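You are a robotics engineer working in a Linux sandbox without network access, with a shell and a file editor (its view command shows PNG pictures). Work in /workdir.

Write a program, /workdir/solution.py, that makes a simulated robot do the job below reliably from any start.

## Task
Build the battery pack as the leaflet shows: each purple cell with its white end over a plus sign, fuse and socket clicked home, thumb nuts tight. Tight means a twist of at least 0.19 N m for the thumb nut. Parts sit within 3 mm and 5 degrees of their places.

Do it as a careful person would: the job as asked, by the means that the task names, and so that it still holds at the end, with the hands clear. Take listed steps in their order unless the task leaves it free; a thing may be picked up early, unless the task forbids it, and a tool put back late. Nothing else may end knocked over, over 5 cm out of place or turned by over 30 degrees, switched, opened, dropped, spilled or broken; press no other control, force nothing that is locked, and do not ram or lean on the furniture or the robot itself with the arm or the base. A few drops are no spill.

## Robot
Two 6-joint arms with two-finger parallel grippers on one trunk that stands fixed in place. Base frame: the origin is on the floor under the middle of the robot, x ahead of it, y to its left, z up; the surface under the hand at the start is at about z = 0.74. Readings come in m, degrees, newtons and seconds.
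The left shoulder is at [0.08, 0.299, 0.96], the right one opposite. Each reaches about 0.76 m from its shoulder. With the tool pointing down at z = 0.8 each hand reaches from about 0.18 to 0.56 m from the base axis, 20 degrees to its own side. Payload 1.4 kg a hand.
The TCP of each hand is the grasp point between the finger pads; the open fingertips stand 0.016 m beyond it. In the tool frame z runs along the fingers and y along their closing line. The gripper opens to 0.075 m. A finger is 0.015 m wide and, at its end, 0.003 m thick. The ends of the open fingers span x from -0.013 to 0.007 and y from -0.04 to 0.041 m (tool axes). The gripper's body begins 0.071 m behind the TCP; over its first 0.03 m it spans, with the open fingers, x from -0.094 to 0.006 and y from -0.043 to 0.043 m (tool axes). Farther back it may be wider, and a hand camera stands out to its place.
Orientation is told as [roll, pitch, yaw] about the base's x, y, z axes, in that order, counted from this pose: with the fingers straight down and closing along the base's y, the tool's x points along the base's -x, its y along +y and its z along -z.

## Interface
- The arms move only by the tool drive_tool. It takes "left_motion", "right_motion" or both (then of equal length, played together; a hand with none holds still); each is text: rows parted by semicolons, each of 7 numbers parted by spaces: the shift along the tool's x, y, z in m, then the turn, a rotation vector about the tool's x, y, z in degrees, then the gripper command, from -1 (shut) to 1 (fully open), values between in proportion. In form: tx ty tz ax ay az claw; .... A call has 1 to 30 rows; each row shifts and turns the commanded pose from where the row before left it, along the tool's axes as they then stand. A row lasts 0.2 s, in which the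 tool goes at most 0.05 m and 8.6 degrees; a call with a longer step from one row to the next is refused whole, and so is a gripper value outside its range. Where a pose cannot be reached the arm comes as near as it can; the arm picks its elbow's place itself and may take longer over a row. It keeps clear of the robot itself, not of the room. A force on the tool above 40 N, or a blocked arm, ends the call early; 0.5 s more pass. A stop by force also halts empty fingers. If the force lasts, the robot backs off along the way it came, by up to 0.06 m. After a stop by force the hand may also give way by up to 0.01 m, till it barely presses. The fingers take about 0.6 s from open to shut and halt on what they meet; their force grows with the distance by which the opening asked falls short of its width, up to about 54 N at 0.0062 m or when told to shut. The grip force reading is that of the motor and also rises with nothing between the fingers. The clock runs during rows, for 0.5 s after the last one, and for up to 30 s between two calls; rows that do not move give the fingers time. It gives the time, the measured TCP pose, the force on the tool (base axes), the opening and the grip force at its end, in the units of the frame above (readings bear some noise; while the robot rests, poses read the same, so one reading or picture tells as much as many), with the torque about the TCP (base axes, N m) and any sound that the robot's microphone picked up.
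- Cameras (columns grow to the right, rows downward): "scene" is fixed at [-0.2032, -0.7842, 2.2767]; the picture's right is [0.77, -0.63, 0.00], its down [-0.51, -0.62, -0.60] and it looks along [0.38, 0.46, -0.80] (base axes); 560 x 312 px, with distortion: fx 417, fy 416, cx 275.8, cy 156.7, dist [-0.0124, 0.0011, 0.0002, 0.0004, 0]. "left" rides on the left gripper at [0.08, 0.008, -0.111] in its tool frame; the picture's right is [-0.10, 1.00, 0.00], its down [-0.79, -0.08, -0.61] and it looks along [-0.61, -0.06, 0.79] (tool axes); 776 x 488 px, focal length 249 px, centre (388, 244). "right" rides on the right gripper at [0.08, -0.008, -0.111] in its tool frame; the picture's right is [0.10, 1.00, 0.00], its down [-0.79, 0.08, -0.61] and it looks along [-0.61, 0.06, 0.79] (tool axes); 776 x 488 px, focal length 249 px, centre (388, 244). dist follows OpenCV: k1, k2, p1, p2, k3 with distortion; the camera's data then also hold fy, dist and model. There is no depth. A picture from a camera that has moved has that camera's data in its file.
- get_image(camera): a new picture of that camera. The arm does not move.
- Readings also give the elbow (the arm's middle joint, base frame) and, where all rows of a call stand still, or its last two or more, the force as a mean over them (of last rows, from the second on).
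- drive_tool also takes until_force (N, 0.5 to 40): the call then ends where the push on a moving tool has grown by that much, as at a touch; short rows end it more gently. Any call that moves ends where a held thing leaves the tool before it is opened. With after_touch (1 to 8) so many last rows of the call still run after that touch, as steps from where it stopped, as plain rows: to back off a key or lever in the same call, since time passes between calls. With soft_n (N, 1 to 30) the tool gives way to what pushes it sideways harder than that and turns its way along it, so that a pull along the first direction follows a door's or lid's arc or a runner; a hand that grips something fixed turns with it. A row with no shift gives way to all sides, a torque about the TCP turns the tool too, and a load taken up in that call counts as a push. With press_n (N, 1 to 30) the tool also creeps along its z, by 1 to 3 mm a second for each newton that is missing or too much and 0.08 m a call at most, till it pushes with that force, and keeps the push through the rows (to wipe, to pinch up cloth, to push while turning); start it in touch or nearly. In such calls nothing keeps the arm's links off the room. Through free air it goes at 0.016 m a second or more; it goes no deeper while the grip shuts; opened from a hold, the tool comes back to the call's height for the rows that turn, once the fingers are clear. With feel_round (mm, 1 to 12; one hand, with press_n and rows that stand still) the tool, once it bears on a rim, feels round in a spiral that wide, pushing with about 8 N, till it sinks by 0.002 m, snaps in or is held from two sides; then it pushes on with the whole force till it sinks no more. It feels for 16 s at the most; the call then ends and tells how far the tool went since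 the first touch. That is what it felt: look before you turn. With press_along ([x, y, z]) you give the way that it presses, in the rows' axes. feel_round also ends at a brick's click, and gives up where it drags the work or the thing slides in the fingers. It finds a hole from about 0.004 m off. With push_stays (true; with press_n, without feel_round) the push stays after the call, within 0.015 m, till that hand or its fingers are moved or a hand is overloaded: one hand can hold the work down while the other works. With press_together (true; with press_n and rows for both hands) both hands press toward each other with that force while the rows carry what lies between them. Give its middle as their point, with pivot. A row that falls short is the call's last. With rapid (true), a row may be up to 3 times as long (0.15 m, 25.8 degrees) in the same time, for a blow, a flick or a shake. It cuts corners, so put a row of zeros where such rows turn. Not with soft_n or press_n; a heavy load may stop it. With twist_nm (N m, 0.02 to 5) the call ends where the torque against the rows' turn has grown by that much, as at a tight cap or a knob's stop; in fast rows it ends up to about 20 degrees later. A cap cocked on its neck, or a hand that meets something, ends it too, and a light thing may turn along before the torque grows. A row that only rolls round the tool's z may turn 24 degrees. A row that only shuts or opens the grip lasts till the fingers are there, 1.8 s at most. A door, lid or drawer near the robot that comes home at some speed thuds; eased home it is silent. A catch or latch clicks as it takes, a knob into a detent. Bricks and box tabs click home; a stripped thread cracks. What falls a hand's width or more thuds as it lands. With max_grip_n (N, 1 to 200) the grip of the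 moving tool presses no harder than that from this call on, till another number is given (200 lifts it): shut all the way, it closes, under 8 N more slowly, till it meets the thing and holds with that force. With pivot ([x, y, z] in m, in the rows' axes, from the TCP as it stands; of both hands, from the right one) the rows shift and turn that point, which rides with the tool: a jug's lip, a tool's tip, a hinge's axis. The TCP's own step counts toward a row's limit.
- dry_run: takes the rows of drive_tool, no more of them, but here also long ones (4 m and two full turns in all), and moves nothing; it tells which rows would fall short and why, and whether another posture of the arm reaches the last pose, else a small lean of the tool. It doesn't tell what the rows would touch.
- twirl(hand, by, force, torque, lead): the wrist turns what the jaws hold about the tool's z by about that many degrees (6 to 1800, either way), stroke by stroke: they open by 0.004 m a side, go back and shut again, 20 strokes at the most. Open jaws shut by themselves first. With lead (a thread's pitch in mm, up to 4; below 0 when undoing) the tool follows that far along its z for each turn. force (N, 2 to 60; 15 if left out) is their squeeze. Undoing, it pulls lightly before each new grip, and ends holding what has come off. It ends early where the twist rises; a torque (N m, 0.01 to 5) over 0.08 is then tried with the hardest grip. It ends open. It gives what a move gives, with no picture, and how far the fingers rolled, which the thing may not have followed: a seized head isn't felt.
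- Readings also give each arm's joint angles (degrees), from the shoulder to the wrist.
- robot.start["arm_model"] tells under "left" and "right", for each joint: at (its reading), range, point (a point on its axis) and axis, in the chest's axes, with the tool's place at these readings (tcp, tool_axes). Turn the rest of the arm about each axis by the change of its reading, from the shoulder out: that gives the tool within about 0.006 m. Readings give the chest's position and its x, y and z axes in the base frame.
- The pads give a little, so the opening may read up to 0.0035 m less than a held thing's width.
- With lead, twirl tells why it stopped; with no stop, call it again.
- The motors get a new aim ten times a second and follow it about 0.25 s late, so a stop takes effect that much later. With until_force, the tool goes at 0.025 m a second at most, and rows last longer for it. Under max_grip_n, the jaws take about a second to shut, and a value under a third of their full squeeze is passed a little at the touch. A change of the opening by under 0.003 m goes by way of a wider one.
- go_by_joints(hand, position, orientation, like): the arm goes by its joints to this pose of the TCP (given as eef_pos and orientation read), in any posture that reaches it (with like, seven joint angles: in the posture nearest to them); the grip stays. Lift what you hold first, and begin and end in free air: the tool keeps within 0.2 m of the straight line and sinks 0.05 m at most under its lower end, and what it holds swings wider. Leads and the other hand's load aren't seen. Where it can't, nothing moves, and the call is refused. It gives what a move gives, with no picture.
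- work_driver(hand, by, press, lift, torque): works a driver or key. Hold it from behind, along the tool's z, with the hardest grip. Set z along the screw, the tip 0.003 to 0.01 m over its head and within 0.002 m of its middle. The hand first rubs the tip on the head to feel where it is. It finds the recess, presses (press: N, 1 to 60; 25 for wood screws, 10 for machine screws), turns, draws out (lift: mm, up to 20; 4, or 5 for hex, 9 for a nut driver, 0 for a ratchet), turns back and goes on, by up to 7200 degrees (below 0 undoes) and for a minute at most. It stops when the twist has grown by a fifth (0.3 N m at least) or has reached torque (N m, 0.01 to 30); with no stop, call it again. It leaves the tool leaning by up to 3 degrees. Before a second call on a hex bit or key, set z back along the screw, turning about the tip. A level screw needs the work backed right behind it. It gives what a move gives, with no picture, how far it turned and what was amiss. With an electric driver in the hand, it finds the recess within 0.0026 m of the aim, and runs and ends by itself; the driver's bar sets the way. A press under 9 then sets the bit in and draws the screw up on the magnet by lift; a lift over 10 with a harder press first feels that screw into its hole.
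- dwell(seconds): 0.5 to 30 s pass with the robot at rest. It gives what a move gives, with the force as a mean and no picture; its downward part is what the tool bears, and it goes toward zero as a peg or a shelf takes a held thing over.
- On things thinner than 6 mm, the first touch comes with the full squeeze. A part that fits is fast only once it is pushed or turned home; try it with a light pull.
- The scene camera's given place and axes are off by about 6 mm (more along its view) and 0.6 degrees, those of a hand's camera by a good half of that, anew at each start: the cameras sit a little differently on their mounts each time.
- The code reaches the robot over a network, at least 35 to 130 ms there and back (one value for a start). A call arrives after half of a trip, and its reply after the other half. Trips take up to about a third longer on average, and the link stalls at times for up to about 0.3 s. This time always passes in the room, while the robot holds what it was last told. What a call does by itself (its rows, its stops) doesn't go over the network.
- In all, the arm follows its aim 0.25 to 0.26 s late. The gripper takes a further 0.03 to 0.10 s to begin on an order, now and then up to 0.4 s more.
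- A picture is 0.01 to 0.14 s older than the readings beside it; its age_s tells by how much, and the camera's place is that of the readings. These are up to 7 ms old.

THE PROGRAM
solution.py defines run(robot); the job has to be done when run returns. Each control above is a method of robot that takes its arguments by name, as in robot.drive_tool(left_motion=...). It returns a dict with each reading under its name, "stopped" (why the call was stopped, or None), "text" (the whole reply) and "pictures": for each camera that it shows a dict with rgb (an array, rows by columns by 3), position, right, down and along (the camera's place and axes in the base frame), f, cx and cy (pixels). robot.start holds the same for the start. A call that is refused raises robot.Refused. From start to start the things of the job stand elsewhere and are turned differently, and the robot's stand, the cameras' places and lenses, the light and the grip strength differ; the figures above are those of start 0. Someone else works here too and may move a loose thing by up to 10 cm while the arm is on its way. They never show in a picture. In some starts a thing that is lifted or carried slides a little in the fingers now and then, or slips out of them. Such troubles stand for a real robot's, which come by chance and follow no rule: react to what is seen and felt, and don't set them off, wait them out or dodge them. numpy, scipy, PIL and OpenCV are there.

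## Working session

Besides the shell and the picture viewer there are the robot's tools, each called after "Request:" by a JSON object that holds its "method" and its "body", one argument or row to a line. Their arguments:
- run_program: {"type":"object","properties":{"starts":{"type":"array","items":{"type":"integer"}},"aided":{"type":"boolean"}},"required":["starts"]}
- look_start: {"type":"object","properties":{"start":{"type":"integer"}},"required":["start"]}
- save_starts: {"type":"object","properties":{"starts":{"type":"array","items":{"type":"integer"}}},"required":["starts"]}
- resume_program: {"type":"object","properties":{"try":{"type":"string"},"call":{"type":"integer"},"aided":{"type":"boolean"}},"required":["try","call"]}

Start 0 reads:
clock: 0.0
left_eef_pos: [0.2711, 0.2903, 0.969]
left_orientation: [0.3, -0.4, -0.4]
left_wrist_force: [0.3, 0.4, 0.6]
left_moment: [0.0, -0.01, 0.05]
left_finger_gap: 0.0751
left_finger_force: 0.1
left_joint angles: [2.5, -4.0, 0.0, 110.9, 72.7, 90.3, 2.1]
left_elbow: [0.0625, 0.2995, 1.2216]
right_eef_pos: [0.3023, -0.3832, 0.9669]
right_orientation: [-0.2, 0.6, -0.6]
right_wrist_force: [-1.0, -0.3, -0.8]
right_moment: [-0.02, 0.07, -0.03]
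right_finger_gap: 0.0751
right_finger_force: 0.0
right_joint angles: [-16.1, 6.2, 0.0, 101.1, 73.1, 90.4, -15.5]
right_elbow: [0.1086, -0.3133, 1.2231]
chest position: [-0.0001, -0.0001, 0.96]
chest axes: [[1.0, 0.0, 0.0], [0.0, 1.0, 0.0], [0.0, 0.0, 1.0]]
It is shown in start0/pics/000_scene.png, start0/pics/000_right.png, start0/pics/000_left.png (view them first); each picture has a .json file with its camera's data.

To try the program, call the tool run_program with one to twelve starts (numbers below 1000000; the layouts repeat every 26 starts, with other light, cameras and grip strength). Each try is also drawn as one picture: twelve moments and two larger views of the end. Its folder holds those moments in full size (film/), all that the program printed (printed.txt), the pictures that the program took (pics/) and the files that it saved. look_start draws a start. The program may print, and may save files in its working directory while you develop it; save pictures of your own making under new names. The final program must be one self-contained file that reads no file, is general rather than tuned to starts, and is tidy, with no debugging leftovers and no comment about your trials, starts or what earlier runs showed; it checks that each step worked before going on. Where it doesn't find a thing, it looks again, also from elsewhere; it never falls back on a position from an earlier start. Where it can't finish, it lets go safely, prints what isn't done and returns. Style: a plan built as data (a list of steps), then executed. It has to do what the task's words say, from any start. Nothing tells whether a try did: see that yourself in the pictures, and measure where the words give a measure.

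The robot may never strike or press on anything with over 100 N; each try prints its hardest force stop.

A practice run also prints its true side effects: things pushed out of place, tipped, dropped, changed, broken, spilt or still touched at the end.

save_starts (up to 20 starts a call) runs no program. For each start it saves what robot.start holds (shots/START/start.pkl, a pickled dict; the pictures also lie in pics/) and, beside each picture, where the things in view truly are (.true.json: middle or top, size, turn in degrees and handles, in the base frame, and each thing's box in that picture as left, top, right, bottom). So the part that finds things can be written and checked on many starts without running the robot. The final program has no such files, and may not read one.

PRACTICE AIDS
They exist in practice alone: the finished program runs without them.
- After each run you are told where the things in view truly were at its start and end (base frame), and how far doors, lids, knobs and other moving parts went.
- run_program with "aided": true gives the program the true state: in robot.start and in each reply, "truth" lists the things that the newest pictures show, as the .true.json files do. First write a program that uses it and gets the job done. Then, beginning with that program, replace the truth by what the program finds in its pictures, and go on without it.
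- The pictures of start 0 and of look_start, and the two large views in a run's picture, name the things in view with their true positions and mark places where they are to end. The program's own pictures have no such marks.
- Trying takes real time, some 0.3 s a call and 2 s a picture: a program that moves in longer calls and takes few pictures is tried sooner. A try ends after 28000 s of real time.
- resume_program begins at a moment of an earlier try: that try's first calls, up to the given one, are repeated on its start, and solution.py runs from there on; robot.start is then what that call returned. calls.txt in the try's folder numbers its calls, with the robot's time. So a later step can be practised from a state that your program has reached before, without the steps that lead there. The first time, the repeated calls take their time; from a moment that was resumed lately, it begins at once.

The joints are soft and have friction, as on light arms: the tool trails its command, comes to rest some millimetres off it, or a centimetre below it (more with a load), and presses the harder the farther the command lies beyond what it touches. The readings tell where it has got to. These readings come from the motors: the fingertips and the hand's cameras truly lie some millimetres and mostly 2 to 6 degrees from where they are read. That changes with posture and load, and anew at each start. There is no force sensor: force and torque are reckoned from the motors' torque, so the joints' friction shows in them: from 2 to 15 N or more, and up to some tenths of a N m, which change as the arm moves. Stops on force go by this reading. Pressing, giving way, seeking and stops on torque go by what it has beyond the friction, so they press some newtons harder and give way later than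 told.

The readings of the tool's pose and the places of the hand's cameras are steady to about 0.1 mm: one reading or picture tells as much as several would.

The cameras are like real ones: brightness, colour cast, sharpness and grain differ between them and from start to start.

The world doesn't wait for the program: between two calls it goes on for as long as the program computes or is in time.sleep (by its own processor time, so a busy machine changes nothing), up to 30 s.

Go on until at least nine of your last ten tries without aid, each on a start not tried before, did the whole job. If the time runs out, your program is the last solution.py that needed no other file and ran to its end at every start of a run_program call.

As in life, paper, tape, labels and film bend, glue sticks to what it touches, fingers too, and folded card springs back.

```bash
cd /workdir; ls -laR . | head -50; cat start0/pics/*.json
```

```text
.:
total 16
drwxr-xr-x  4 agent agent 4096 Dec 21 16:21 .
drwxr-xr-x 22 root  root  4096 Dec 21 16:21 ..
drwxr-xr-x  2 agent agent 4096 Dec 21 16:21 pics
drwxr-xr-x  3 agent agent 4096 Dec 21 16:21 start0

./pics:
total 8
drwxr-xr-x 2 agent agent 4096 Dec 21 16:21 .
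drwxr-xr-x 4 agent agent 4096 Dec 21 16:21 ..

./start0:
total 12
drwxr-xr-x 3 agent agent 4096 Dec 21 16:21 .
drwxr-xr-x 4 agent agent 4096 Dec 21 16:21 ..
drwxr-xr-x 2 agent agent 4096 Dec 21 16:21 pics

./start0/pics:
total 1272
drwxr-xr-x 2 agent agent   4096 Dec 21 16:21 .
drwxr-xr-x 3 agent agent   4096 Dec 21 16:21 ..
-rw-r--r-- 1 agent agent    198 Jan  1  1970 000_left.json
-rw-r--r-- 1 agent agent 497312 Jan  1  1970 000_left.png
-rw-r--r-- 1 agent agent    200 Jan  1  1970 000_right.json
-rw-r--r-- 1 agent agent 515397 Jan  1  1970 000_right.png
-rw-r--r-- 1 agent agent    277 Jan  1  1970 000_scene.json
-rw-r--r-- 1 agent agent 263329 Jan  1  1970 000_scene.png
{"position": [0.1895, 0.2984, 1.0795], "right": [0.1048, 0.9945, 0.0058], "down": [0.7827, -0.086, 0.6166], "along": [0.6136, -0.0601, -0.7873], "f": 249.2, "cx": 388.0, "cy": 244.0, "age_s": 0.038}{"position": [0.2228, -0.3897, 1.0784], "right": [-0.0861, 0.9963, -0.0026], "down": [0.7949, 0.0702, 0.6026], "along": [0.6005, 0.0498, -0.7981], "f": 249.2, "cx": 388.0, "cy": 244.0, "age_s": 0.042}{"position": [-0.2032, -0.7842, 2.2767], "right": [0.774, -0.6332, 0.0], "down": [-0.5077, -0.6207, -0.5975], "along": [0.3783, 0.4625, -0.8019], "f": 417.0, "cx": 275.8, "cy": 156.7, "fy": 416.0, "dist": [-0.0124, 0.0011, 0.0002, 0.0004, 0], "model": "radial", "age_s": 0.048}
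```

View /workdir/start0/pics/000_scene.png

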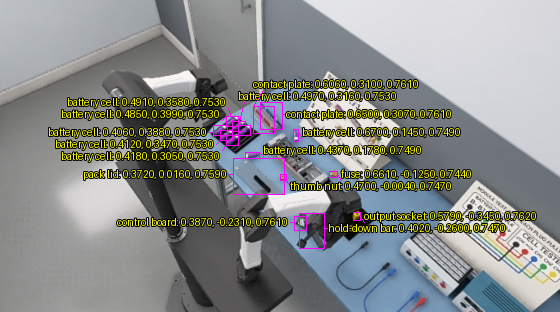

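View /workdir/start0/pics/000_right.png

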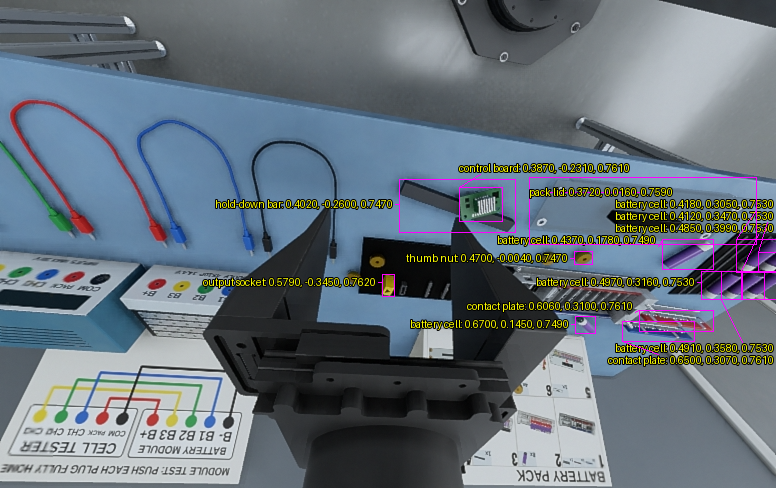

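View /workdir/start0/pics/000_left.png

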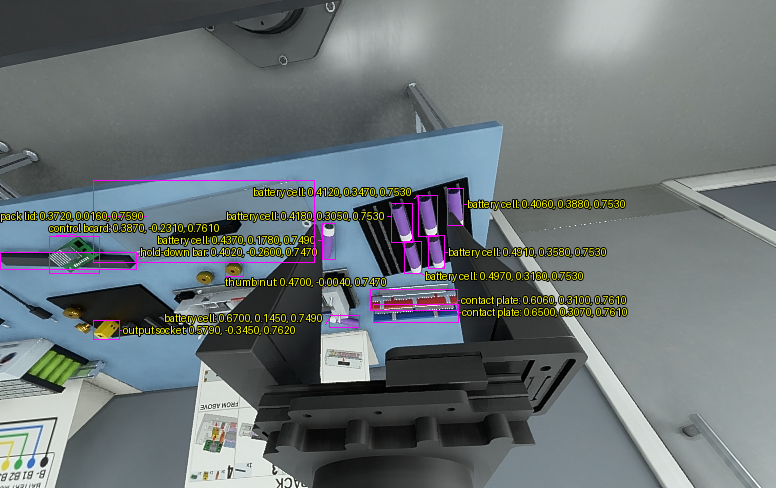

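Request:
{"method": "save_starts", "body": {
  "starts": [0,1,2,3,4,5,6,7,8,9,10,11,12]
}}

```text
shots/0: start.pkl, pics/000_scene.true.json, pics/000_right.true.json, pics/000_left.true.json
shots/1: start.pkl, pics/000_scene.true.json, pics/000_right.true.json, pics/000_left.true.json
shots/2: start.pkl, pics/000_scene.true.json, pics/000_right.true.json, pics/000_left.true.json
shots/3: start.pkl, pics/000_scene.true.json, pics/000_right.true.json, pics/000_left.true.json
shots/4: start.pkl, pics/000_scene.true.json, pics/000_right.true.json, pics/000_left.true.json
shots/5: start.pkl, pics/000_scene.true.json, pics/000_right.true.json, pics/000_left.true.json
shots/6: start.pkl, pics/000_scene.true.json, pics/000_right.true.json, pics/000_left.true.json
shots/7: start.pkl, pics/000_scene.true.json, pics/000_right.true.json, pics/000_left.true.json
shots/8: start.pkl, pics/000_scene.true.json, pics/000_right.true.json, pics/000_left.true.json
shots/9: start.pkl, pics/000_scene.true.json, pics/000_right.true.json, pics/000_left.true.json
shots/10: start.pkl, pics/000_scene.true.json, pics/000_right.true.json, pics/000_left.true.json
shots/11: start.pkl, pics/000_scene.true.json, pics/000_right.true.json, pics/000_left.true.json
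shots/12: start.pkl, pics/000_scene.true.json, pics/000_right.true.json, pics/000_left.true.json
```

Request:
{"method": "look_start", "body": {
  "start": 1
}}

```text
clock: 0.0
left_eef_pos: [0.3466, 0.2618, 0.9966]
left_orientation: [0.3, -0.3, -0.4]
left_wrist_force: [0.1, 0.0, -0.1]
left_moment: [-0.01, 0.02, -0.02]
left_finger_gap: 0.075
left_finger_force: 0.1
left_joint angles: [6.8, 13.2, 0.0, 86.0, 80.5, 90.4, 6.4]
left_elbow: [0.1395, 0.2878, 1.2162]
right_eef_pos: [0.2796, -0.4285, 0.9679]
right_orientation: [-0.3, 0.6, -0.5]
right_wrist_force: [0.6, 0.1, -0.3]
right_moment: [-0.02, -0.03, 0.02]
right_finger_gap: 0.0751
right_finger_force: 0.1
right_joint angles: [-25.7, 5.1, 0.0, 102.2, 73.2, 90.5, -25.3]
right_elbow: [0.1, -0.3189, 1.2216]
chest position: [0.0, 0.0001, 0.9601]
chest axes: [[1.0, 0.0, 0.0], [0.0, 1.0, 0.0], [0.0, 0.0, 1.0]]
pictures: runs/002_start1/pics/000_scene.png, runs/002_start1/pics/000_right.png, runs/002_start1/pics/000_left.png
```

```bash
cd /workdir; ls -R shots/0 runs; cat shots/0/pics/000_scene.true.json; echo; cat shots/0/pics/000_left.true.json; python3 -c "
import pickle
d=pickle.load(open('shots/0/start.pkl','rb'))
for k,v in d.items():
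    if k=='pictures':
        for c,p in v.items(): print(c,{a:(b if a!='rgb' else b.shape) for a,b in p.items()})
    else: print(k,v)
"; nproc; free -g; python3 --version; pip list 2>/dev/null
```

```text
runs:
002_start1

runs/002_start1:
pics

runs/002_start1/pics:
000_left.json
000_left.png
000_right.json
000_right.png
000_scene.json
000_scene.png

shots/0:
pics
start.pkl

shots/0/pics:
000_left.json
000_left.png
000_left.true.json
000_right.json
000_right.png
000_right.true.json
000_scene.json
000_scene.png
000_scene.true.json
{"time_s": 0.0, "things": [{"name": "battery cell", "centre": [0.485, 0.399, 0.753], "size": [0.018, 0.065, 0.018], "yaw": -82.0, "tilt": 0, "foot_top_z": [0.744, 0.762], "box": [226, 116, 238, 126]}, {"name": "battery cell", "centre": [0.491, 0.358, 0.753], "size": [0.018, 0.065, 0.018], "yaw": -82.0, "tilt": 0, "foot_top_z": [0.744, 0.762], "box": [232, 121, 245, 131]}, {"name": "battery cell", "centre": [0.497, 0.316, 0.753], "size": [0.018, 0.065, 0.018], "yaw": -82.0, "tilt": 0, "foot_top_z": [0.744, 0.762], "box": [238, 125, 250, 135]}, {"name": "battery cell", "centre": [0.67, 0.145, 0.749], "size": [0.018, 0.065, 0.018], "yaw": 147.0, "tilt": 0, "foot_top_z": [0.74, 0.758], "box": [293, 129, 298, 141]}, {"name": "battery cell", "centre": [0.406, 0.388, 0.753], "size": [0.018, 0.065, 0.018], "yaw": -82.0, "tilt": 0, "foot_top_z": [0.744, 0.762], "box": [213, 125, 227, 135]}, {"name": "battery cell", "centre": [0.412, 0.347, 0.753], "size": [0.018, 0.065, 0.018], "yaw": -82.0, "tilt": 0, "foot_top_z": [0.744, 0.762], "box": [220, 130, 232, 140]}, {"name": "battery cell", "centre": [0.418, 0.305, 0.753], "size": [0.018, 0.065, 0.018], "yaw": -82.0, "tilt": 0, "foot_top_z": [0.744, 0.762], "box": [226, 135, 238, 145]}, {"name": "battery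 cell", "centre": [0.437, 0.178, 0.749], "size": [0.018, 0.065, 0.018], "yaw": -112.0, "tilt": 101, "foot_top_z": [0.739, 0.76], "box": [245, 152, 259, 158]}, {"name": "contact plate", "centre": [0.606, 0.31, 0.761], "size": [0.179, 0.005, 0.032], "yaw": -94.0, "tilt": 0, "foot_top_z": [0.745, 0.777], "box": [253, 106, 274, 133]}, {"name": "contact plate", "centre": [0.65, 0.307, 0.761], "size": [0.179, 0.005, 0.032], "yaw": -94.0, "tilt": 0, "foot_top_z": [0.745, 0.777], "box": [260, 102, 282, 129]}, {"name": "control board", "centre": [0.387, -0.231, 0.761], "size": [0.064, 0.038, 0.02], "yaw": -72.0, "tilt": 20, "foot_top_z": [0.74, 0.781], "box": [294, 216, 306, 230]}, {"name": "hold-down bar", "centre": [0.402, -0.26, 0.747], "size": [0.192, 0.02, 0.014], "yaw": -103.0, "tilt": 0, "foot_top_z": [0.74, 0.754], "box": [299, 213, 324, 248]}, {"name": "pack lid", "centre": [0.372, 0.016, 0.759], "size": [0.312, 0.087, 0.038], "yaw": -87.0, "tilt": 0, "foot_top_z": [0.74, 0.777], "box": [233, 158, 284, 194]}, {"name": "fuse", "centre": [0.661, -0.125, 0.744], "size": [0.009, 0.026, 0.03], "yaw": -67.0, "tilt": 90, "foot_top_z": [0.74, 0.749], "box": [329, 171, 337, 177]}, {"name": "output socket", "centre": [0.579, -0.345, 0.762], "size": [0.022, 0.016, 0.032], "yaw": 168.0, "tilt": 0, "foot_top_z": [0.746, 0.778], "box": [353, 212, 360, 220]}, {"name": "thumb nut", "centre": [0.47, -0.004, 0.747], "size": [0.026, 0.026, 0.015], "yaw": 88.0, "tilt": 0, "foot_top_z": [0.74, 0.755], "box": [280, 174, 286, 180]}]}
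{"time_s": 0.0, "things": [{"name": "battery cell", "centre": [0.485, 0.399, 0.753], "size": [0.018, 0.065, 0.018], "yaw": -82.0, "tilt": 0, "foot_top_z": [0.744, 0.762]}, {"name": "battery cell", "centre": [0.491, 0.358, 0.753], "size": [0.018, 0.065, 0.018], "yaw": -82.0, "tilt": 0, "foot_top_z": [0.744, 0.762], "box": [428, 235, 444, 268]}, {"name": "battery cell", "centre": [0.497, 0.316, 0.753], "size": [0.018, 0.065, 0.018], "yaw": -82.0, "tilt": 0, "foot_top_z": [0.744, 0.762], "box": [404, 241, 421, 273]}, {"name": "battery cell", "centre": [0.67, 0.145, 0.749], "size": [0.018, 0.065, 0.018], "yaw": 147.0, "tilt": 0, "foot_top_z": [0.74, 0.758], "box": [329, 315, 359, 327]}, {"name": "battery cell", "centre": [0.406, 0.388, 0.753], "size": [0.018, 0.065, 0.018], "yaw": -82.0, "tilt": 0, "foot_top_z": [0.744, 0.762], "box": [447, 188, 463, 225]}, {"name": "battery cell", "centre": [0.412, 0.347, 0.753], "size": [0.018, 0.065, 0.018], "yaw": -82.0, "tilt": 0, "foot_top_z": [0.744, 0.762], "box": [418, 195, 437, 236]}, {"name": "battery cell", "centre": [0.418, 0.305, 0.753], "size": [0.018, 0.065, 0.018], "yaw": -82.0, "tilt": 0, "foot_top_z": [0.744, 0.762], "box": [391, 203, 412, 242]}, {"name": "battery cell", "centre": [0.437, 0.178, 0.749], "size": [0.018, 0.065, 0.018], "yaw": -112.0, "tilt": 101, "foot_top_z": [0.739, 0.76], "box": [322, 223, 335, 259]}, {"name": "contact plate", "centre": [0.606, 0.31, 0.761], "size": [0.179, 0.005, 0.032], "yaw": -94.0, "tilt": 0, "foot_top_z": [0.745, 0.777], "box": [370, 289, 457, 310]}, {"name": "contact plate", "centre": [0.65, 0.307, 0.761], "size": [0.179, 0.005, 0.032], "yaw": -94.0, "tilt": 0, "foot_top_z": [0.745, 0.777], "box": [373, 304, 458, 322]}, {"name": "control board", "centre": [0.387, -0.231, 0.761], "size":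 [0.064, 0.038, 0.02], "yaw": -72.0, "tilt": 20, "foot_top_z": [0.74, 0.781], "box": [49, 236, 99, 273]}, {"name": "hold-down bar", "centre": [0.402, -0.26, 0.747], "size": [0.192, 0.02, 0.014], "yaw": -103.0, "tilt": 0, "foot_top_z": [0.74, 0.754], "box": [0, 252, 136, 269]}, {"name": "pack lid", "centre": [0.372, 0.016, 0.759], "size": [0.312, 0.087, 0.038], "yaw": -87.0, "tilt": 0, "foot_top_z": [0.74, 0.777], "box": [93, 180, 314, 262]}, {"name": "fuse", "centre": [0.661, -0.125, 0.744], "size": [0.009, 0.026, 0.03], "yaw": -67.0, "tilt": 90, "foot_top_z": [0.74, 0.749]}, {"name": "output socket", "centre": [0.579, -0.345, 0.762], "size": [0.022, 0.016, 0.032], "yaw": 168.0, "tilt": 0, "foot_top_z": [0.746, 0.778], "box": [93, 320, 119, 339]}, {"name": "thumb nut", "centre": [0.47, -0.004, 0.747], "size": [0.026, 0.026, 0.015], "yaw": 88.0, "tilt": 0, "foot_top_z": [0.74, 0.755], "box": [225, 262, 243, 276]}]}stopped None
text clock: 0.0
left_eef_pos: [0.2711, 0.2903, 0.969]
left_orientation: [0.3, -0.4, -0.4]
left_wrist_force: [0.3, 0.4, 0.6]
left_moment: [0.0, -0.01, 0.05]
left_finger_gap: 0.0751
left_finger_force: 0.1
left_joint angles: [2.5, -4.0, 0.0, 110.9, 72.7, 90.3, 2.1]
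left_elbow: [0.0625, 0.2995, 1.2216]
right_eef_pos: [0.3023, -0.3832, 0.9669]
right_orientation: [-0.2, 0.6, -0.6]
right_wrist_force: [-1.0, -0.3, -0.8]
right_moment: [-0.02, 0.07, -0.03]
right_finger_gap: 0.0751
right_finger_force: 0.0
right_joint angles: [-16.1, 6.2, 0.0, 101.1, 73.1, 90.4, -15.5]
right_elbow: [0.1086, -0.3133, 1.2231]
chest position: [-0.0001, -0.0001, 0.96]
chest axes: [[1.0, 0.0, 0.0], [0.0, 1.0, 0.0], [0.0, 0.0, 1.0]]
clock 0.0
left_eef_pos [0.2711, 0.2903, 0.969]
left_orientation [0.3, -0.4, -0.4]
left_wrist_force [0.3, 0.4, 0.6]
left_moment [0.0, -0.01, 0.05]
left_finger_gap 0.0751
left_finger_force 0.1
left_joint angles [2.5, -4.0, 0.0, 110.9, 72.7, 90.3, 2.1]
left_elbow [0.0625, 0.2995, 1.2216]
right_eef_pos [0.3023, -0.3832, 0.9669]
right_orientation [-0.2, 0.6, -0.6]
right_wrist_force [-1.0, -0.3, -0.8]
right_moment [-0.02, 0.07, -0.03]
right_finger_gap 0.0751
right_finger_force 0.0
right_joint angles [-16.1, 6.2, 0.0, 101.1, 73.1, 90.4, -15.5]
right_elbow [0.1086, -0.3133, 1.2231]
chest position [-0.0001, -0.0001, 0.96]
chest axes [[1.0, 0.0, 0.0], [0.0, 1.0, 0.0], [0.0, 0.0, 1.0]]
scene {'position': array([-0.2032, -0.7842,  2.2767]), 'right': array([ 0.774 , -0.6332,  0.    ]), 'down': array([-0.5077, -0.6207, -0.5975]), 'along': array([ 0.3783,  0.4625, -0.8019]), 'f': 417.0, 'cx': 275.8, 'cy': 156.7, 'fy': 416.0, 'dist': array([-0.0124,  0.0011,  0.0002,  0.0004,  0.    ]), 'model': 'radial', 'age_s': 0.048, 'rgb': (312, 560, 3)}
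right {'position': array([ 0.2228, -0.3897,  1.0784]), 'right': array([-0.0861,  0.9963, -0.0026]), 'down': array([0.7949, 0.0702, 0.6026]), 'along': array([ 0.6005,  0.0498, -0.7981]), 'f': 249.2, 'cx': 388.0, 'cy': 244.0, 'age_s': 0.042, 'rgb': (488, 776, 3)}
left {'position': array([0.1895, 0.2984, 1.0795]), 'right': array([0.1048, 0.9945, 0.0058]), 'down': array([ 0.7827, -0.086 ,  0.6166]), 'along': array([ 0.6136, -0.0601, -0.7873]), 'f': 249.2, 'cx': 388.0, 'cy': 244.0, 'age_s': 0.038, 'rgb': (488, 776, 3)}
arm_model {'left': {'at': [2.49, -3.96, 0.0, 110.88, 72.71, 90.3, 2.11], 'range': [[-148.0, 173.0], [-88.0, 118.0], [0.0, 0.0], [2.0, 175.0], [-88.0, 88.0], [2.0, 178.0], [-118.0, 118.0]], 'point': [[0.06, 0.3, -0.0409], [0.08, 0.2991, 0.0], [0.08, 0.2991, 0.0], [0.0617, 0.2999, 0.2634], [0.3134, 0.289, 0.2495], [0.3533, 0.2872, 0.1757], [0.3141, 0.2891, 0.1402]], 'axis': [[0.0, 0.0, -1.0], [0.0434, 0.9991, 0.0], [0.0, 0.0, 0.0], [0.0434, 0.9991, 0.0], [0.0434, 0.9991, 0.0], [0.999, -0.0434, 0.0065], [-0.0067, -0.0049, 1.0]], 'slides': [False, False, False, False, False, False, False], 'tcp': [0.271, 0.2901, 0.0089], 'tool_axes': [[-1.0, 0.0066, -0.0067], [0.0066, 1.0, 0.005], [0.0067, 0.0049, -1.0]]}, 'right': {'at': [-16.1, 6.25, 0.0, 101.15, 73.15, 90.38, -15.49], 'range': [[-148.0, 173.0], [-88.0, 118.0], [0.0, 0.0], [2.0, 175.0], [-88.0, 88.0], [2.0, 178.0], [-118.0, 118.0]], 'point': [[0.06, -0.3, -0.0409], [0.0792, -0.3055, 0.0], [0.0792, -0.3055, 0.0], [0.1068, -0.3135, 0.2624], [0.3487, -0.3833, 0.2465], [0.3859, -0.3941, 0.1721], [0.3476, -0.3833, 0.1372]], 'axis': [[0.0, 0.0, 1.0], [0.2774, 0.9608, 0.0], [0.0, 0.0, 0.0], [0.2774, 0.9608, 0.0], [0.2774, 0.9608, 0.0], [-0.9607, 0.2774, 0.0095], [-0.0109, -0.0038, -0.9999]], 'slides': [False, False, False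, False, False, False, False], 'tcp': [0.3022, -0.3833, 0.0067], 'tool_axes': [[-0.9999, 0.0108, 0.0109], [0.0107, 0.9999, -0.0039], [-0.0109, -0.0038, -0.9999]]}}
2
               total        used        free      shared  buff/cache   available
Mem:               3           0           3           0           0           3
Swap:              0           0           0
Python 3.13.15
```

View /workdir/runs/002_start1/pics/000_scene.png

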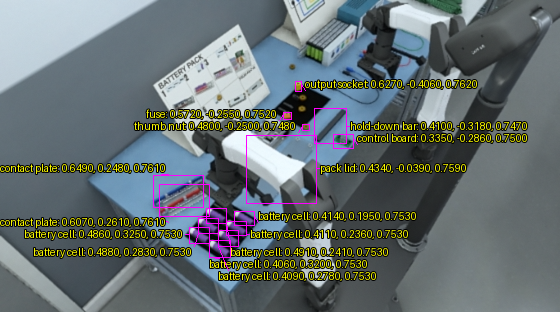

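```bash
cd /workdir; mkdir -p dev v; cat > dev/mont.py <<'E'
import pickle,sys,cv2,numpy as np
def load(s): return pickle.load(open(f'/workdir/shots/{s}/start.pkl','rb'))
if __name__=='__main__':
    ims=[]
    for s in range(12):
        d=load(s); im=d['pictures']['scene']['rgb']; print(s,im.shape,d['pictures']['scene']['position'],d['pictures']['scene']['f'],d['pictures']['left']['rgb'].shape,d['pictures']['left']['f'],d['pictures']['right']['f'],d['chest position'],d['left_eef_pos'],d['right_eef_pos'])
        ims.append(cv2.resize(im,(560,312)))
    m=np.vstack([np.hstack(ims[i:i+3]) for i in range(0,12,3)])
    cv2.imwrite('v/scenes.png',m[...,::-1])
    d=load(0)
    cv2.imwrite('v/l0.png',cv2.resize(d['pictures']['left']['rgb'][...,::-1],None,fx=2,fy=2,interpolation=cv2.INTER_CUBIC))
E
python3 dev/mont.py; python3 -c "
import numpy,scipy,cv2,PIL;print(numpy.__version__,scipy.__version__,cv2.__version__,PIL.__version__)
import importlib
for m in ['matplotlib','torch','sklearn','skimage','numba','mujoco']:
    try: importlib.import_module(m);print(m,'ok')
    except Exception as e: print(m,'no')
"; which gcc g++
```

```text
0 (312, 560, 3) [-0.2032 -0.7842  2.2767] 417.0 (488, 776, 3) 249.2 249.2 [-0.0001, -0.0001, 0.96] [0.2711, 0.2903, 0.969] [0.3023, -0.3832, 0.9669]
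1 (312, 560, 3) [-0.0572  0.6659  1.9223] 417.0 (488, 776, 3) 249.2 249.2 [0.0, 0.0001, 0.9601] [0.3466, 0.2618, 0.9966] [0.2796, -0.4285, 0.9679]
2 (312, 560, 3) [-0.1658  0.568   1.9513] 417.0 (488, 776, 3) 249.2 249.2 [-0.0, 0.0001, 0.96] [0.3049, 0.2542, 1.0074] [0.2973, -0.398, 0.968]
3 (312, 560, 3) [-0.3088 -1.4812  1.7878] 417.0 (488, 776, 3) 249.2 249.2 [-0.0002, -0.0002, 0.9599] [0.2895, 0.1659, 1.0314] [0.2871, -0.4153, 0.9662]
4 (312, 560, 3) [0.244  0.4832 1.7697] 378.5 (488, 776, 3) 249.2 249.2 [0.0002, 0.0, 0.9599] [0.2608, 0.4595, 0.9679] [0.2572, -0.4614, 0.9682]
5 (312, 560, 3) [-0.0668  0.7711  1.935 ] 417.0 (488, 776, 3) 249.2 249.2 [-0.0, -0.0001, 0.96] [0.2708, 0.2906, 0.9687] [0.3057, -0.3736, 0.9666]
6 (312, 560, 3) [-0.0046  0.535   1.7398] 304.9 (488, 776, 3) 249.2 249.2 [0.0, -0.0, 0.96] [0.297, 0.2635, 0.969] [0.3029, -0.3833, 0.9683]
7 (312, 560, 3) [-0.0863  0.628   1.9748] 417.0 (488, 776, 3) 249.2 249.2 [0.0, 0.0001, 0.9601] [0.3094, 0.124, 0.9698] [0.2586, -0.4606, 0.9892]
8 (312, 560, 3) [0.0615 0.7021 1.5395] 363.8 (488, 776, 3) 249.2 249.2 [0.0001, -0.0001, 0.9599] [0.2729, 0.4401, 0.9679] [0.2443, -0.4826, 0.9694]
9 (312, 560, 3) [ 0.0398 -1.1273  1.682 ] 417.0 (488, 776, 3) 249.2 249.2 [0.0002, 0.0001, 0.96] [0.2924, 0.1607, 1.0121] [0.2781, -0.4377, 1.0219]
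10 (312, 560, 3) [-0.22    0.7194  1.8871] 417.0 (488, 776, 3) 249.2 249.2 [0.0, -0.0, 0.9599] [0.2409, 0.4828, 0.9683] [0.275, -0.4363, 1.01]
11 (312, 560, 3) [-0.3581 -0.954   2.2337] 417.0 (488, 776, 3) 249.2 249.2 [-0.0, 0.0001, 0.96] [0.2985, 0.1542, 0.9929] [0.2712, -0.4403, 0.9671]
2.3.5 1.16.1 4.12.0 12.3.0
matplotlib no
torch no
sklearn no
skimage no
numba no
mujoco okwhich: no gcc in (/usr/local/sbin:/usr/local/bin:/usr/sbin:/usr/bin:/sbin:/bin)
which: no g++ in (/usr/local/sbin:/usr/local/bin:/usr/sbin:/usr/bin:/sbin:/bin)
```

View /workdir/v/scenes.png

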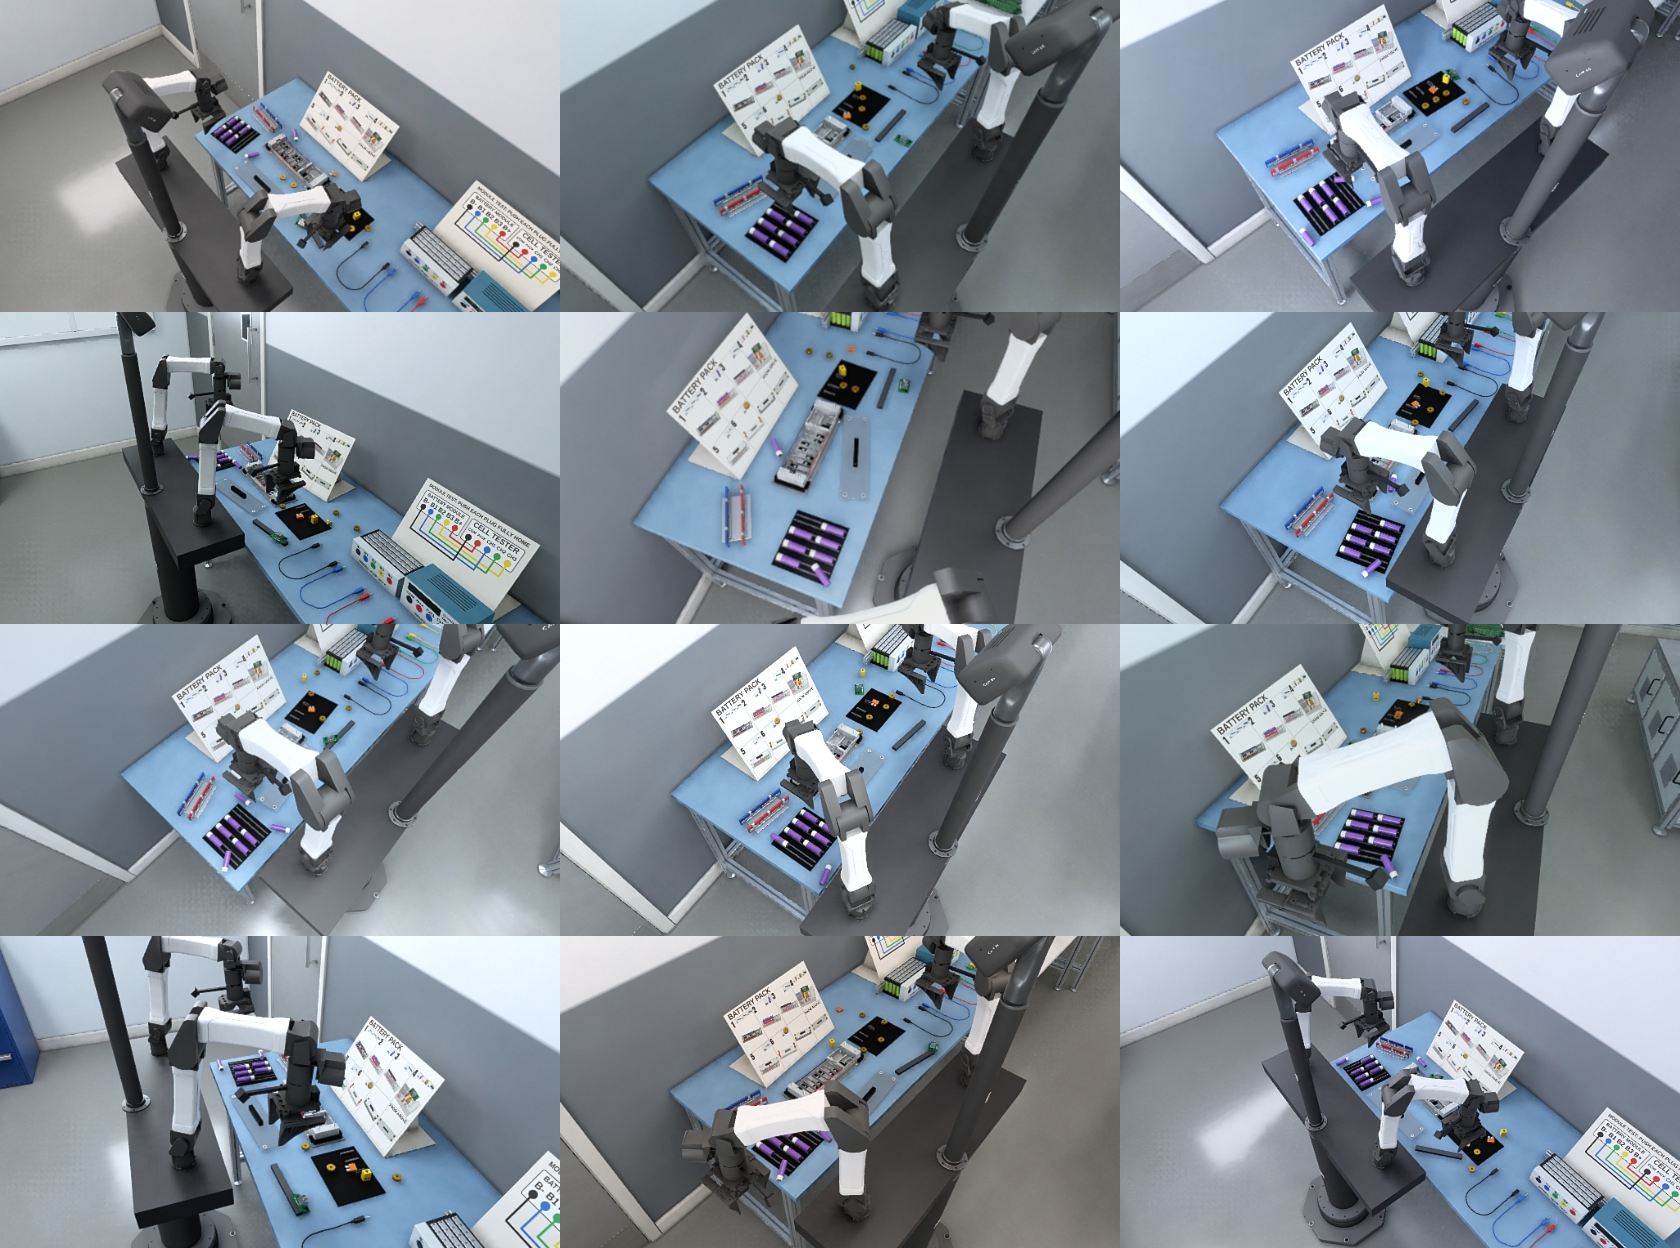

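```bash
cd /workdir; cat > dev/lib0.py <<'E'
import numpy as np, pickle, time, os
from scipy.spatial.transform import Rotation as Rot
R0=np.diag([-1.,1,-1])
def rpy2R(o): return Rot.from_euler('xyz',o,degrees=True).as_matrix()@R0
def R2rpy(R): return Rot.from_matrix(R@R0).as_euler('xyz',degrees=True)
class Bot:
    def __init__(s,robot):
        s.r=robot; s.last=robot.start; s.log=[]; s.claw={'left':1,'right':1}
        s.cmd={h:s.pose(h) for h in('left','right')}
    def pose(s,h): return np.array(s.last[h+'_eef_pos']),rpy2R(s.last[h+'_orientation'])
    def rec(s,name,kw,r):
        if 'left_eef_pos' in r: s.last=r
        s.log.append((name,kw,r)); return r
    def call(s,name,**kw): return s.rec(name,kw,getattr(s.r,name)(**kw))
    def rows(s,p0,Ra,p1,Rb,claw,step=.04,ang=8,n=1):
        rv=Rot.from_matrix(Ra.T@Rb).as_rotvec(degrees=True)
        n=max(n,int(np.ceil(np.linalg.norm(p1-p0)/step)),int(np.ceil(np.linalg.norm(rv)/ang)))
        out=[];R=Ra
        for i in range(n):
            t=R.T@(p1-p0)/n; out.append([*t,*(rv/n),claw]); R=R@Rot.from_rotvec(rv/n,degrees=True).as_matrix()
        return out
    def txt(s,rows): return '; '.join(' '.join('%.5f'%v for v in r) for r in rows)
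    def move(s,h,p,o,frm='cmd',hold=0,**kw):
        R=rpy2R(o) if np.ndim(o)==1 else o; p=np.array(p,float)
        a=s.cmd[h] if frm=='cmd' else s.pose(h)
        rk={k:kw.pop(k) for k in('step','ang','n') if k in kw}
        rows=s.rows(*a,p,R,s.claw[h],**rk)+[[0]*6+[s.claw[h]]]*hold
        r=s.call('drive_tool',**{h+'_motion':s.txt(rows)},**kw); s.cmd[h]=(p,R)
        q,Q=s.pose(h)
        print(h,'cmd',p.round(4),R2rpy(R).round(1),'err mm',((q-p)*1e3).round(1),'deg',Rot.from_matrix(Q@R.T).as_rotvec(degrees=True).round(1),'F',r[h+'_wrist_force'],'t',r['clock'],r['stopped'],list(r.get('pictures',{})))
        return r
    def pic(s,c):
        return s.call('get_image',camera=c)
    def save(s,n='log.pkl'): pickle.dump(s.log,open(n,'wb'))
E
cat > solution.py <<'E'
import sys,os
print(os.getcwd(),os.path.exists('/workdir/dev/lib0.py'))
E
cat dev/lib0.py >> solution.py; cat >> solution.py <<'E'
def run(robot):
    b=Bot(robot)
    r=b.move('left',[.40,.12,.98],[0,-20,0]); print(r['text']); print(r.keys())
    r=b.pic('left'); print(r['text']); print(r.keys())
    b.move('left',[.50,.05,.98],[0,-50,0]); b.pic('left')
    b.move('left',[.62,.12,.98],[0,-60,0]); b.pic('left')
    b.move('left',[.62,-.0,.98],[0,-60,-15]); b.pic('left')
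    b.move('left',[.62,-.0,.88],[0,-60,-15]); b.pic('left')
    b.move('left',[.62,.12,.88],[0,-60,0]); b.pic('left')
    b.move('left',[.50,.08,.92],[0,0,0]); b.pic('left')
    b.move('left',[.50,.08,.84],[0,0,0]); b.pic('left')
    b.move('left',[.50,-.02,.84],[0,0,0]); b.pic('left')
    b.move('left',[.56,.3,.84],[0,0,0]); b.pic('left')
    b.move('left',[.44,.3,.84],[0,0,0]); b.pic('left')
    b.move('right',[.56,-.28,.84],[0,0,0]); b.pic('right')
    b.move('right',[.42,-.24,.84],[0,0,0]); b.pic('right')
    b.save()
E
```

```text
(no output)
```

Request:
{"method": "run_program", "body": {
  "starts": [0],
  "aided": true
}}

```text
start 0: the program ran to its end; ended at 20 s after 26 calls; force stops 0; side effects: none; picture: runs/003_start0/film.png
truly, at the start (base frame, m): battery cell middle [0.485, 0.399, 0.753], turned -82.0 degrees; battery cell middle [0.491, 0.358, 0.753], turned -82.0 degrees; battery cell middle [0.497, 0.316, 0.753], turned -82.0 degrees; battery cell middle [0.67, 0.145, 0.749], turned 147.0 degrees; battery cell middle [0.406, 0.388, 0.753], turned -82.0 degrees; battery cell middle [0.412, 0.347, 0.753], turned -82.0 degrees; battery cell middle [0.418, 0.305, 0.753], turned -82.0 degrees; battery cell middle [0.437, 0.178, 0.749], turned -112.0 degrees; contact plate middle [0.606, 0.31, 0.761], turned -94.0 degrees; contact plate middle [0.65, 0.307, 0.761], turned -94.0 degrees; control board middle [0.387, -0.231, 0.761], turned -72.0 degrees; hold-down bar middle [0.402, -0.26, 0.747], turned -103.0 degrees; pack lid middle [0.372, 0.016, 0.759], turned -87.0 degrees; fuse middle [0.661, -0.125, 0.744], turned -67.0 degrees; output socket middle [0.579, -0.345, 0.762], turned 168.0 degrees; thumb nut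 middle [0.47, -0.004, 0.747], turned 88.0 degrees
truly, at the end (base frame, m): battery cell middle [0.485, 0.399, 0.753], turned -82.0 degrees; battery cell middle [0.491, 0.358, 0.753], turned -82.0 degrees; battery cell middle [0.497, 0.316, 0.753], turned -82.0 degrees; battery cell middle [0.67, 0.145, 0.749], turned 147.0 degrees; battery cell middle [0.406, 0.388, 0.753], turned -82.0 degrees; battery cell middle [0.412, 0.347, 0.753], turned -82.0 degrees; battery cell middle [0.418, 0.305, 0.753], turned -82.0 degrees; battery cell middle [0.437, 0.178, 0.749], turned -112.0 degrees; contact plate middle [0.606, 0.31, 0.761], turned -94.0 degrees; contact plate middle [0.65, 0.307, 0.761], turned -94.0 degrees; control board middle [0.387, -0.231, 0.761], turned -72.0 degrees; hold-down bar middle [0.402, -0.26, 0.747], turned -103.0 degrees; pack lid middle [0.372, 0.016, 0.759], turned -87.0 degrees; fuse middle [0.661, -0.125, 0.744], turned -67.0 degrees; output socket middle [0.579, -0.345, 0.762], turned 168.0 degrees; thumb nut middle [0.47, -0.004, 0.747], turned 88.0 degrees
7, 60.9, 98.4, 26.6]
left_elbow: [0.1396, 0.2531, 1.2151]
right_eef_pos: [0.3022, -0.3833, 0.9668]
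right_orientation: [-0.2, 0.6, -0.6]
right_wrist_force: [-0.3, 0.5, 0.4]
right_moment: [0.01, 0.01, -0.02]
right_finger_gap: 0.0751
right_finger_force: 0.1
right_joint angles: [-16.1, 6.3, 0.0, 101.1, 73.2, 90.4, -15.5]
right_elbow: [0.1084, -0.3149, 1.2218]
left joints allow a turn about the tool's z of: [150.0, -90.0]
chest position: [-0.0001, -0.0001, 0.96]
chest axes: [[1.0, 0.0, 0.0], [0.0, 1.0, 0.0], [0.0, 0.0, 1.0]]
dict_keys(['stopped', 'text', 'clock', 'left_eef_pos', 'left_orientation', 'left_wrist_force', 'left_moment', 'left_finger_gap', 'left_finger_force', 'left_joint angles', 'left_elbow', 'right_eef_pos', 'right_orientation', 'right_wrist_force', 'right_moment', 'right_finger_gap', 'right_finger_force', 'right_joint angles', 'right_elbow', "left joints allow a turn about the tool's z of", 'chest position', 'chest axes', 'truth', 'pictures'])
taken
dict_keys(['stopped', 'text', 'taken', 'truth', 'pictures'])
left cmd [0.5  0.05 0.98] [  0. -50.   0.] err mm [-8.9  0.8 -3.5] deg [-0.3  2.3 -0.5] F [-0.1, 0.1, 1.3] t 3.2 None []
left cmd [0.62 0.12 0.98] [  0. -60.   0.] err mm [-3.   2.5 -1.4] deg [0.1 0.8 0.9] F [-2.9, 0.4, 0.0] t 4.7 None []
left cmd [ 0.62 -0.    0.98] [  0. -60. -15.] err mm [ 2.4 -1.2  6.3] deg [-1.  -1.1  0.8] F [-2.9, 1.8, -1.7] t 5.9 None []
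left cmd [ 0.62 -0.    0.88] [  0. -60. -15.] err mm [-5.1  3.  -1.9] deg [0.8 1.5 0.6] F [-0.7, -0.5, -0.2] t 7.1 None []
left cmd [0.62 0.12 0.88] [  0. -60.   0.] err mm [-2.1 -1.1 -5.6] deg [ 0.6  1.2 -0.8] F [4.0, -0.9, -1.2] t 8.4 None []
left cmd [0.5  0.08 0.92] [0. 0. 0.] err mm [ 32.1   9.8 -13.1] deg [  0.4 -15.   -0.3] F [1.3, -0.4, -1.3] t 10.4 None []
left cmd [0.5  0.08 0.84] [0. 0. 0.] err mm [43.5 10.9 -5.2] deg [  0.8 -13.6   0.4] F [-2.8, 1.8, -0.5] t 11.6 None []
left cmd [ 0.5  -0.02  0.84] [0. 0. 0.] err mm [50.7 87.2 -5.1] deg [ -0.4 -15.6  -0.4] F [-2.0, 0.5, 1.5] t 12.4 None []
left cmd [0.56 0.3  0.84] [0. 0. 0.] err mm [37.  42.4  4. ] deg [  0.5 -14.8   0.9] F [-0.2, 0.3, 0.1] t 14.6 None []
left cmd [0.44 0.3  0.84] [0. 0. 0.] err mm [ 32.4  40.5 -25.9] deg [  0.2 -12.7   0.5] F [1.7, -0.4, -0.1] t 16.0 None []
right cmd [ 0.56 -0.28  0.84] [0. 0. 0.] err mm [-21.6  -8.5   7.5] deg [ 0.  -0.6  0.6] F [-0.4, -0.6, -0.5] t 18.2 None []
right cmd [ 0.42 -0.24  0.84] [0. 0. 0.] err mm [-27.9  -9.2   9.8] deg [-0.   0.8  0.8] F [0.8, 0.6, -0.3] t 19.7 None []
```

```bash
cd /workdir; ls runs/003_start0 runs/003_start0/*/; head -12 runs/003_start0/printed.txt; cat runs/003_start0/calls.txt | cut -c1-200| head -8
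```

```text
runs/003_start0:
calls.txt
film
film.png
log.pkl
pics
printed.txt
solution.py

runs/003_start0/film/:
00_0s.png
01_0s.png
02_6s.png
03_6s.png
04_6s.png
05_12s.png
06_12s.png
07_18s.png
08_18s.png
09_18s.png
10_20s.png
11_20s.png

runs/003_start0/pics/:
000_left.json
000_left.png
000_right.json
000_right.png
000_scene.json
000_scene.png
002_left.json
002_left.png
004_left.json
004_left.png
006_left.json
006_left.png
009_left.json
009_left.png
011_left.json
011_left.png
013_left.json
013_left.png
015_left.json
015_left.png
018_left.json
018_left.png
020_left.json
020_left.png
022_left.json
022_left.png
024_left.json
024_left.png
027_right.json
027_right.png
029_right.json
029_right.png
/workdir/runs/003_start0 True
left cmd [0.4  0.12 0.98] [  0. -20.   0.] err mm [-5.5  0.2  0. ] deg [-0.5  0.9 -1.2] F [-2.2, 0.6, -0.8] t 1.8 None []
clock: 1.8
left_eef_pos: [0.3945, 0.1202, 0.98]
left_orientation: [-0.5, -19.1, -1.0]
left_wrist_force: [-2.2, 0.6, -0.8]
left_moment: [0.02, 0.03, -0.04]
left_finger_gap: 0.0751
left_finger_force: 0.1
left_joint angles: [29.0, 16.2, 0.0, 85.7, 60.9, 98.4, 26.6]
left_elbow: [0.1396, 0.2531, 1.2151]
right_eef_pos: [0.3022, -0.3833, 0.9668]
1 1.8 s drive_tool
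2 1.8 s get_image
3 3.2 s drive_tool
4 3.2 s get_image
5 4.7 s drive_tool
6 4.8 s get_image
7 5.9 s drive_tool
8 6.0 s get_image
```

```bash
cd /workdir; cat > dev/m.py <<'E'
import sys,cv2,numpy as np
# usage: m.py out scale cols file[:x0,y0,x1,y1][:r] ...
out,sc,cols=sys.argv[1],float(sys.argv[2]),int(sys.argv[3]); ims=[]
for a in sys.argv[4:]:
    p=a.split(':'); im=cv2.imread(p[0])
    if len(p)>1 and p[1]:
        x0,y0,x1,y1=map(int,p[1].split(',')); im=im[y0:y1,x0:x1]
    if len(p)>2: im=im[::-1,::-1]
    im=cv2.resize(im,None,fx=sc,fy=sc,interpolation=cv2.INTER_CUBIC if sc>1 else cv2.INTER_AREA)
    cv2.putText(im,p[0].split('/')[-1][:-4],(3,14),0,.5,(0,255,255),1); ims.append(im)
H=max(i.shape[0] for i in ims);W=max(i.shape[1] for i in ims)
ims=[np.pad(i,((0,H-i.shape[0]),(0,W-i.shape[1]),(0,0))) for i in ims]
while len(ims)%cols: ims.append(ims[0]*0)
cv2.imwrite('/workdir/v/'+out+'.png',np.vstack([np.hstack(ims[i:i+cols]) for i in range(0,len(ims),cols)]))
E
cd runs/003_start0/pics; python3 ../../../dev/m.py a 1 2 004_left.png::r 006_left.png::r 009_left.png::r 011_left.png::r 013_left.png::r 015_left.png::r
```

```text
(no output)
```

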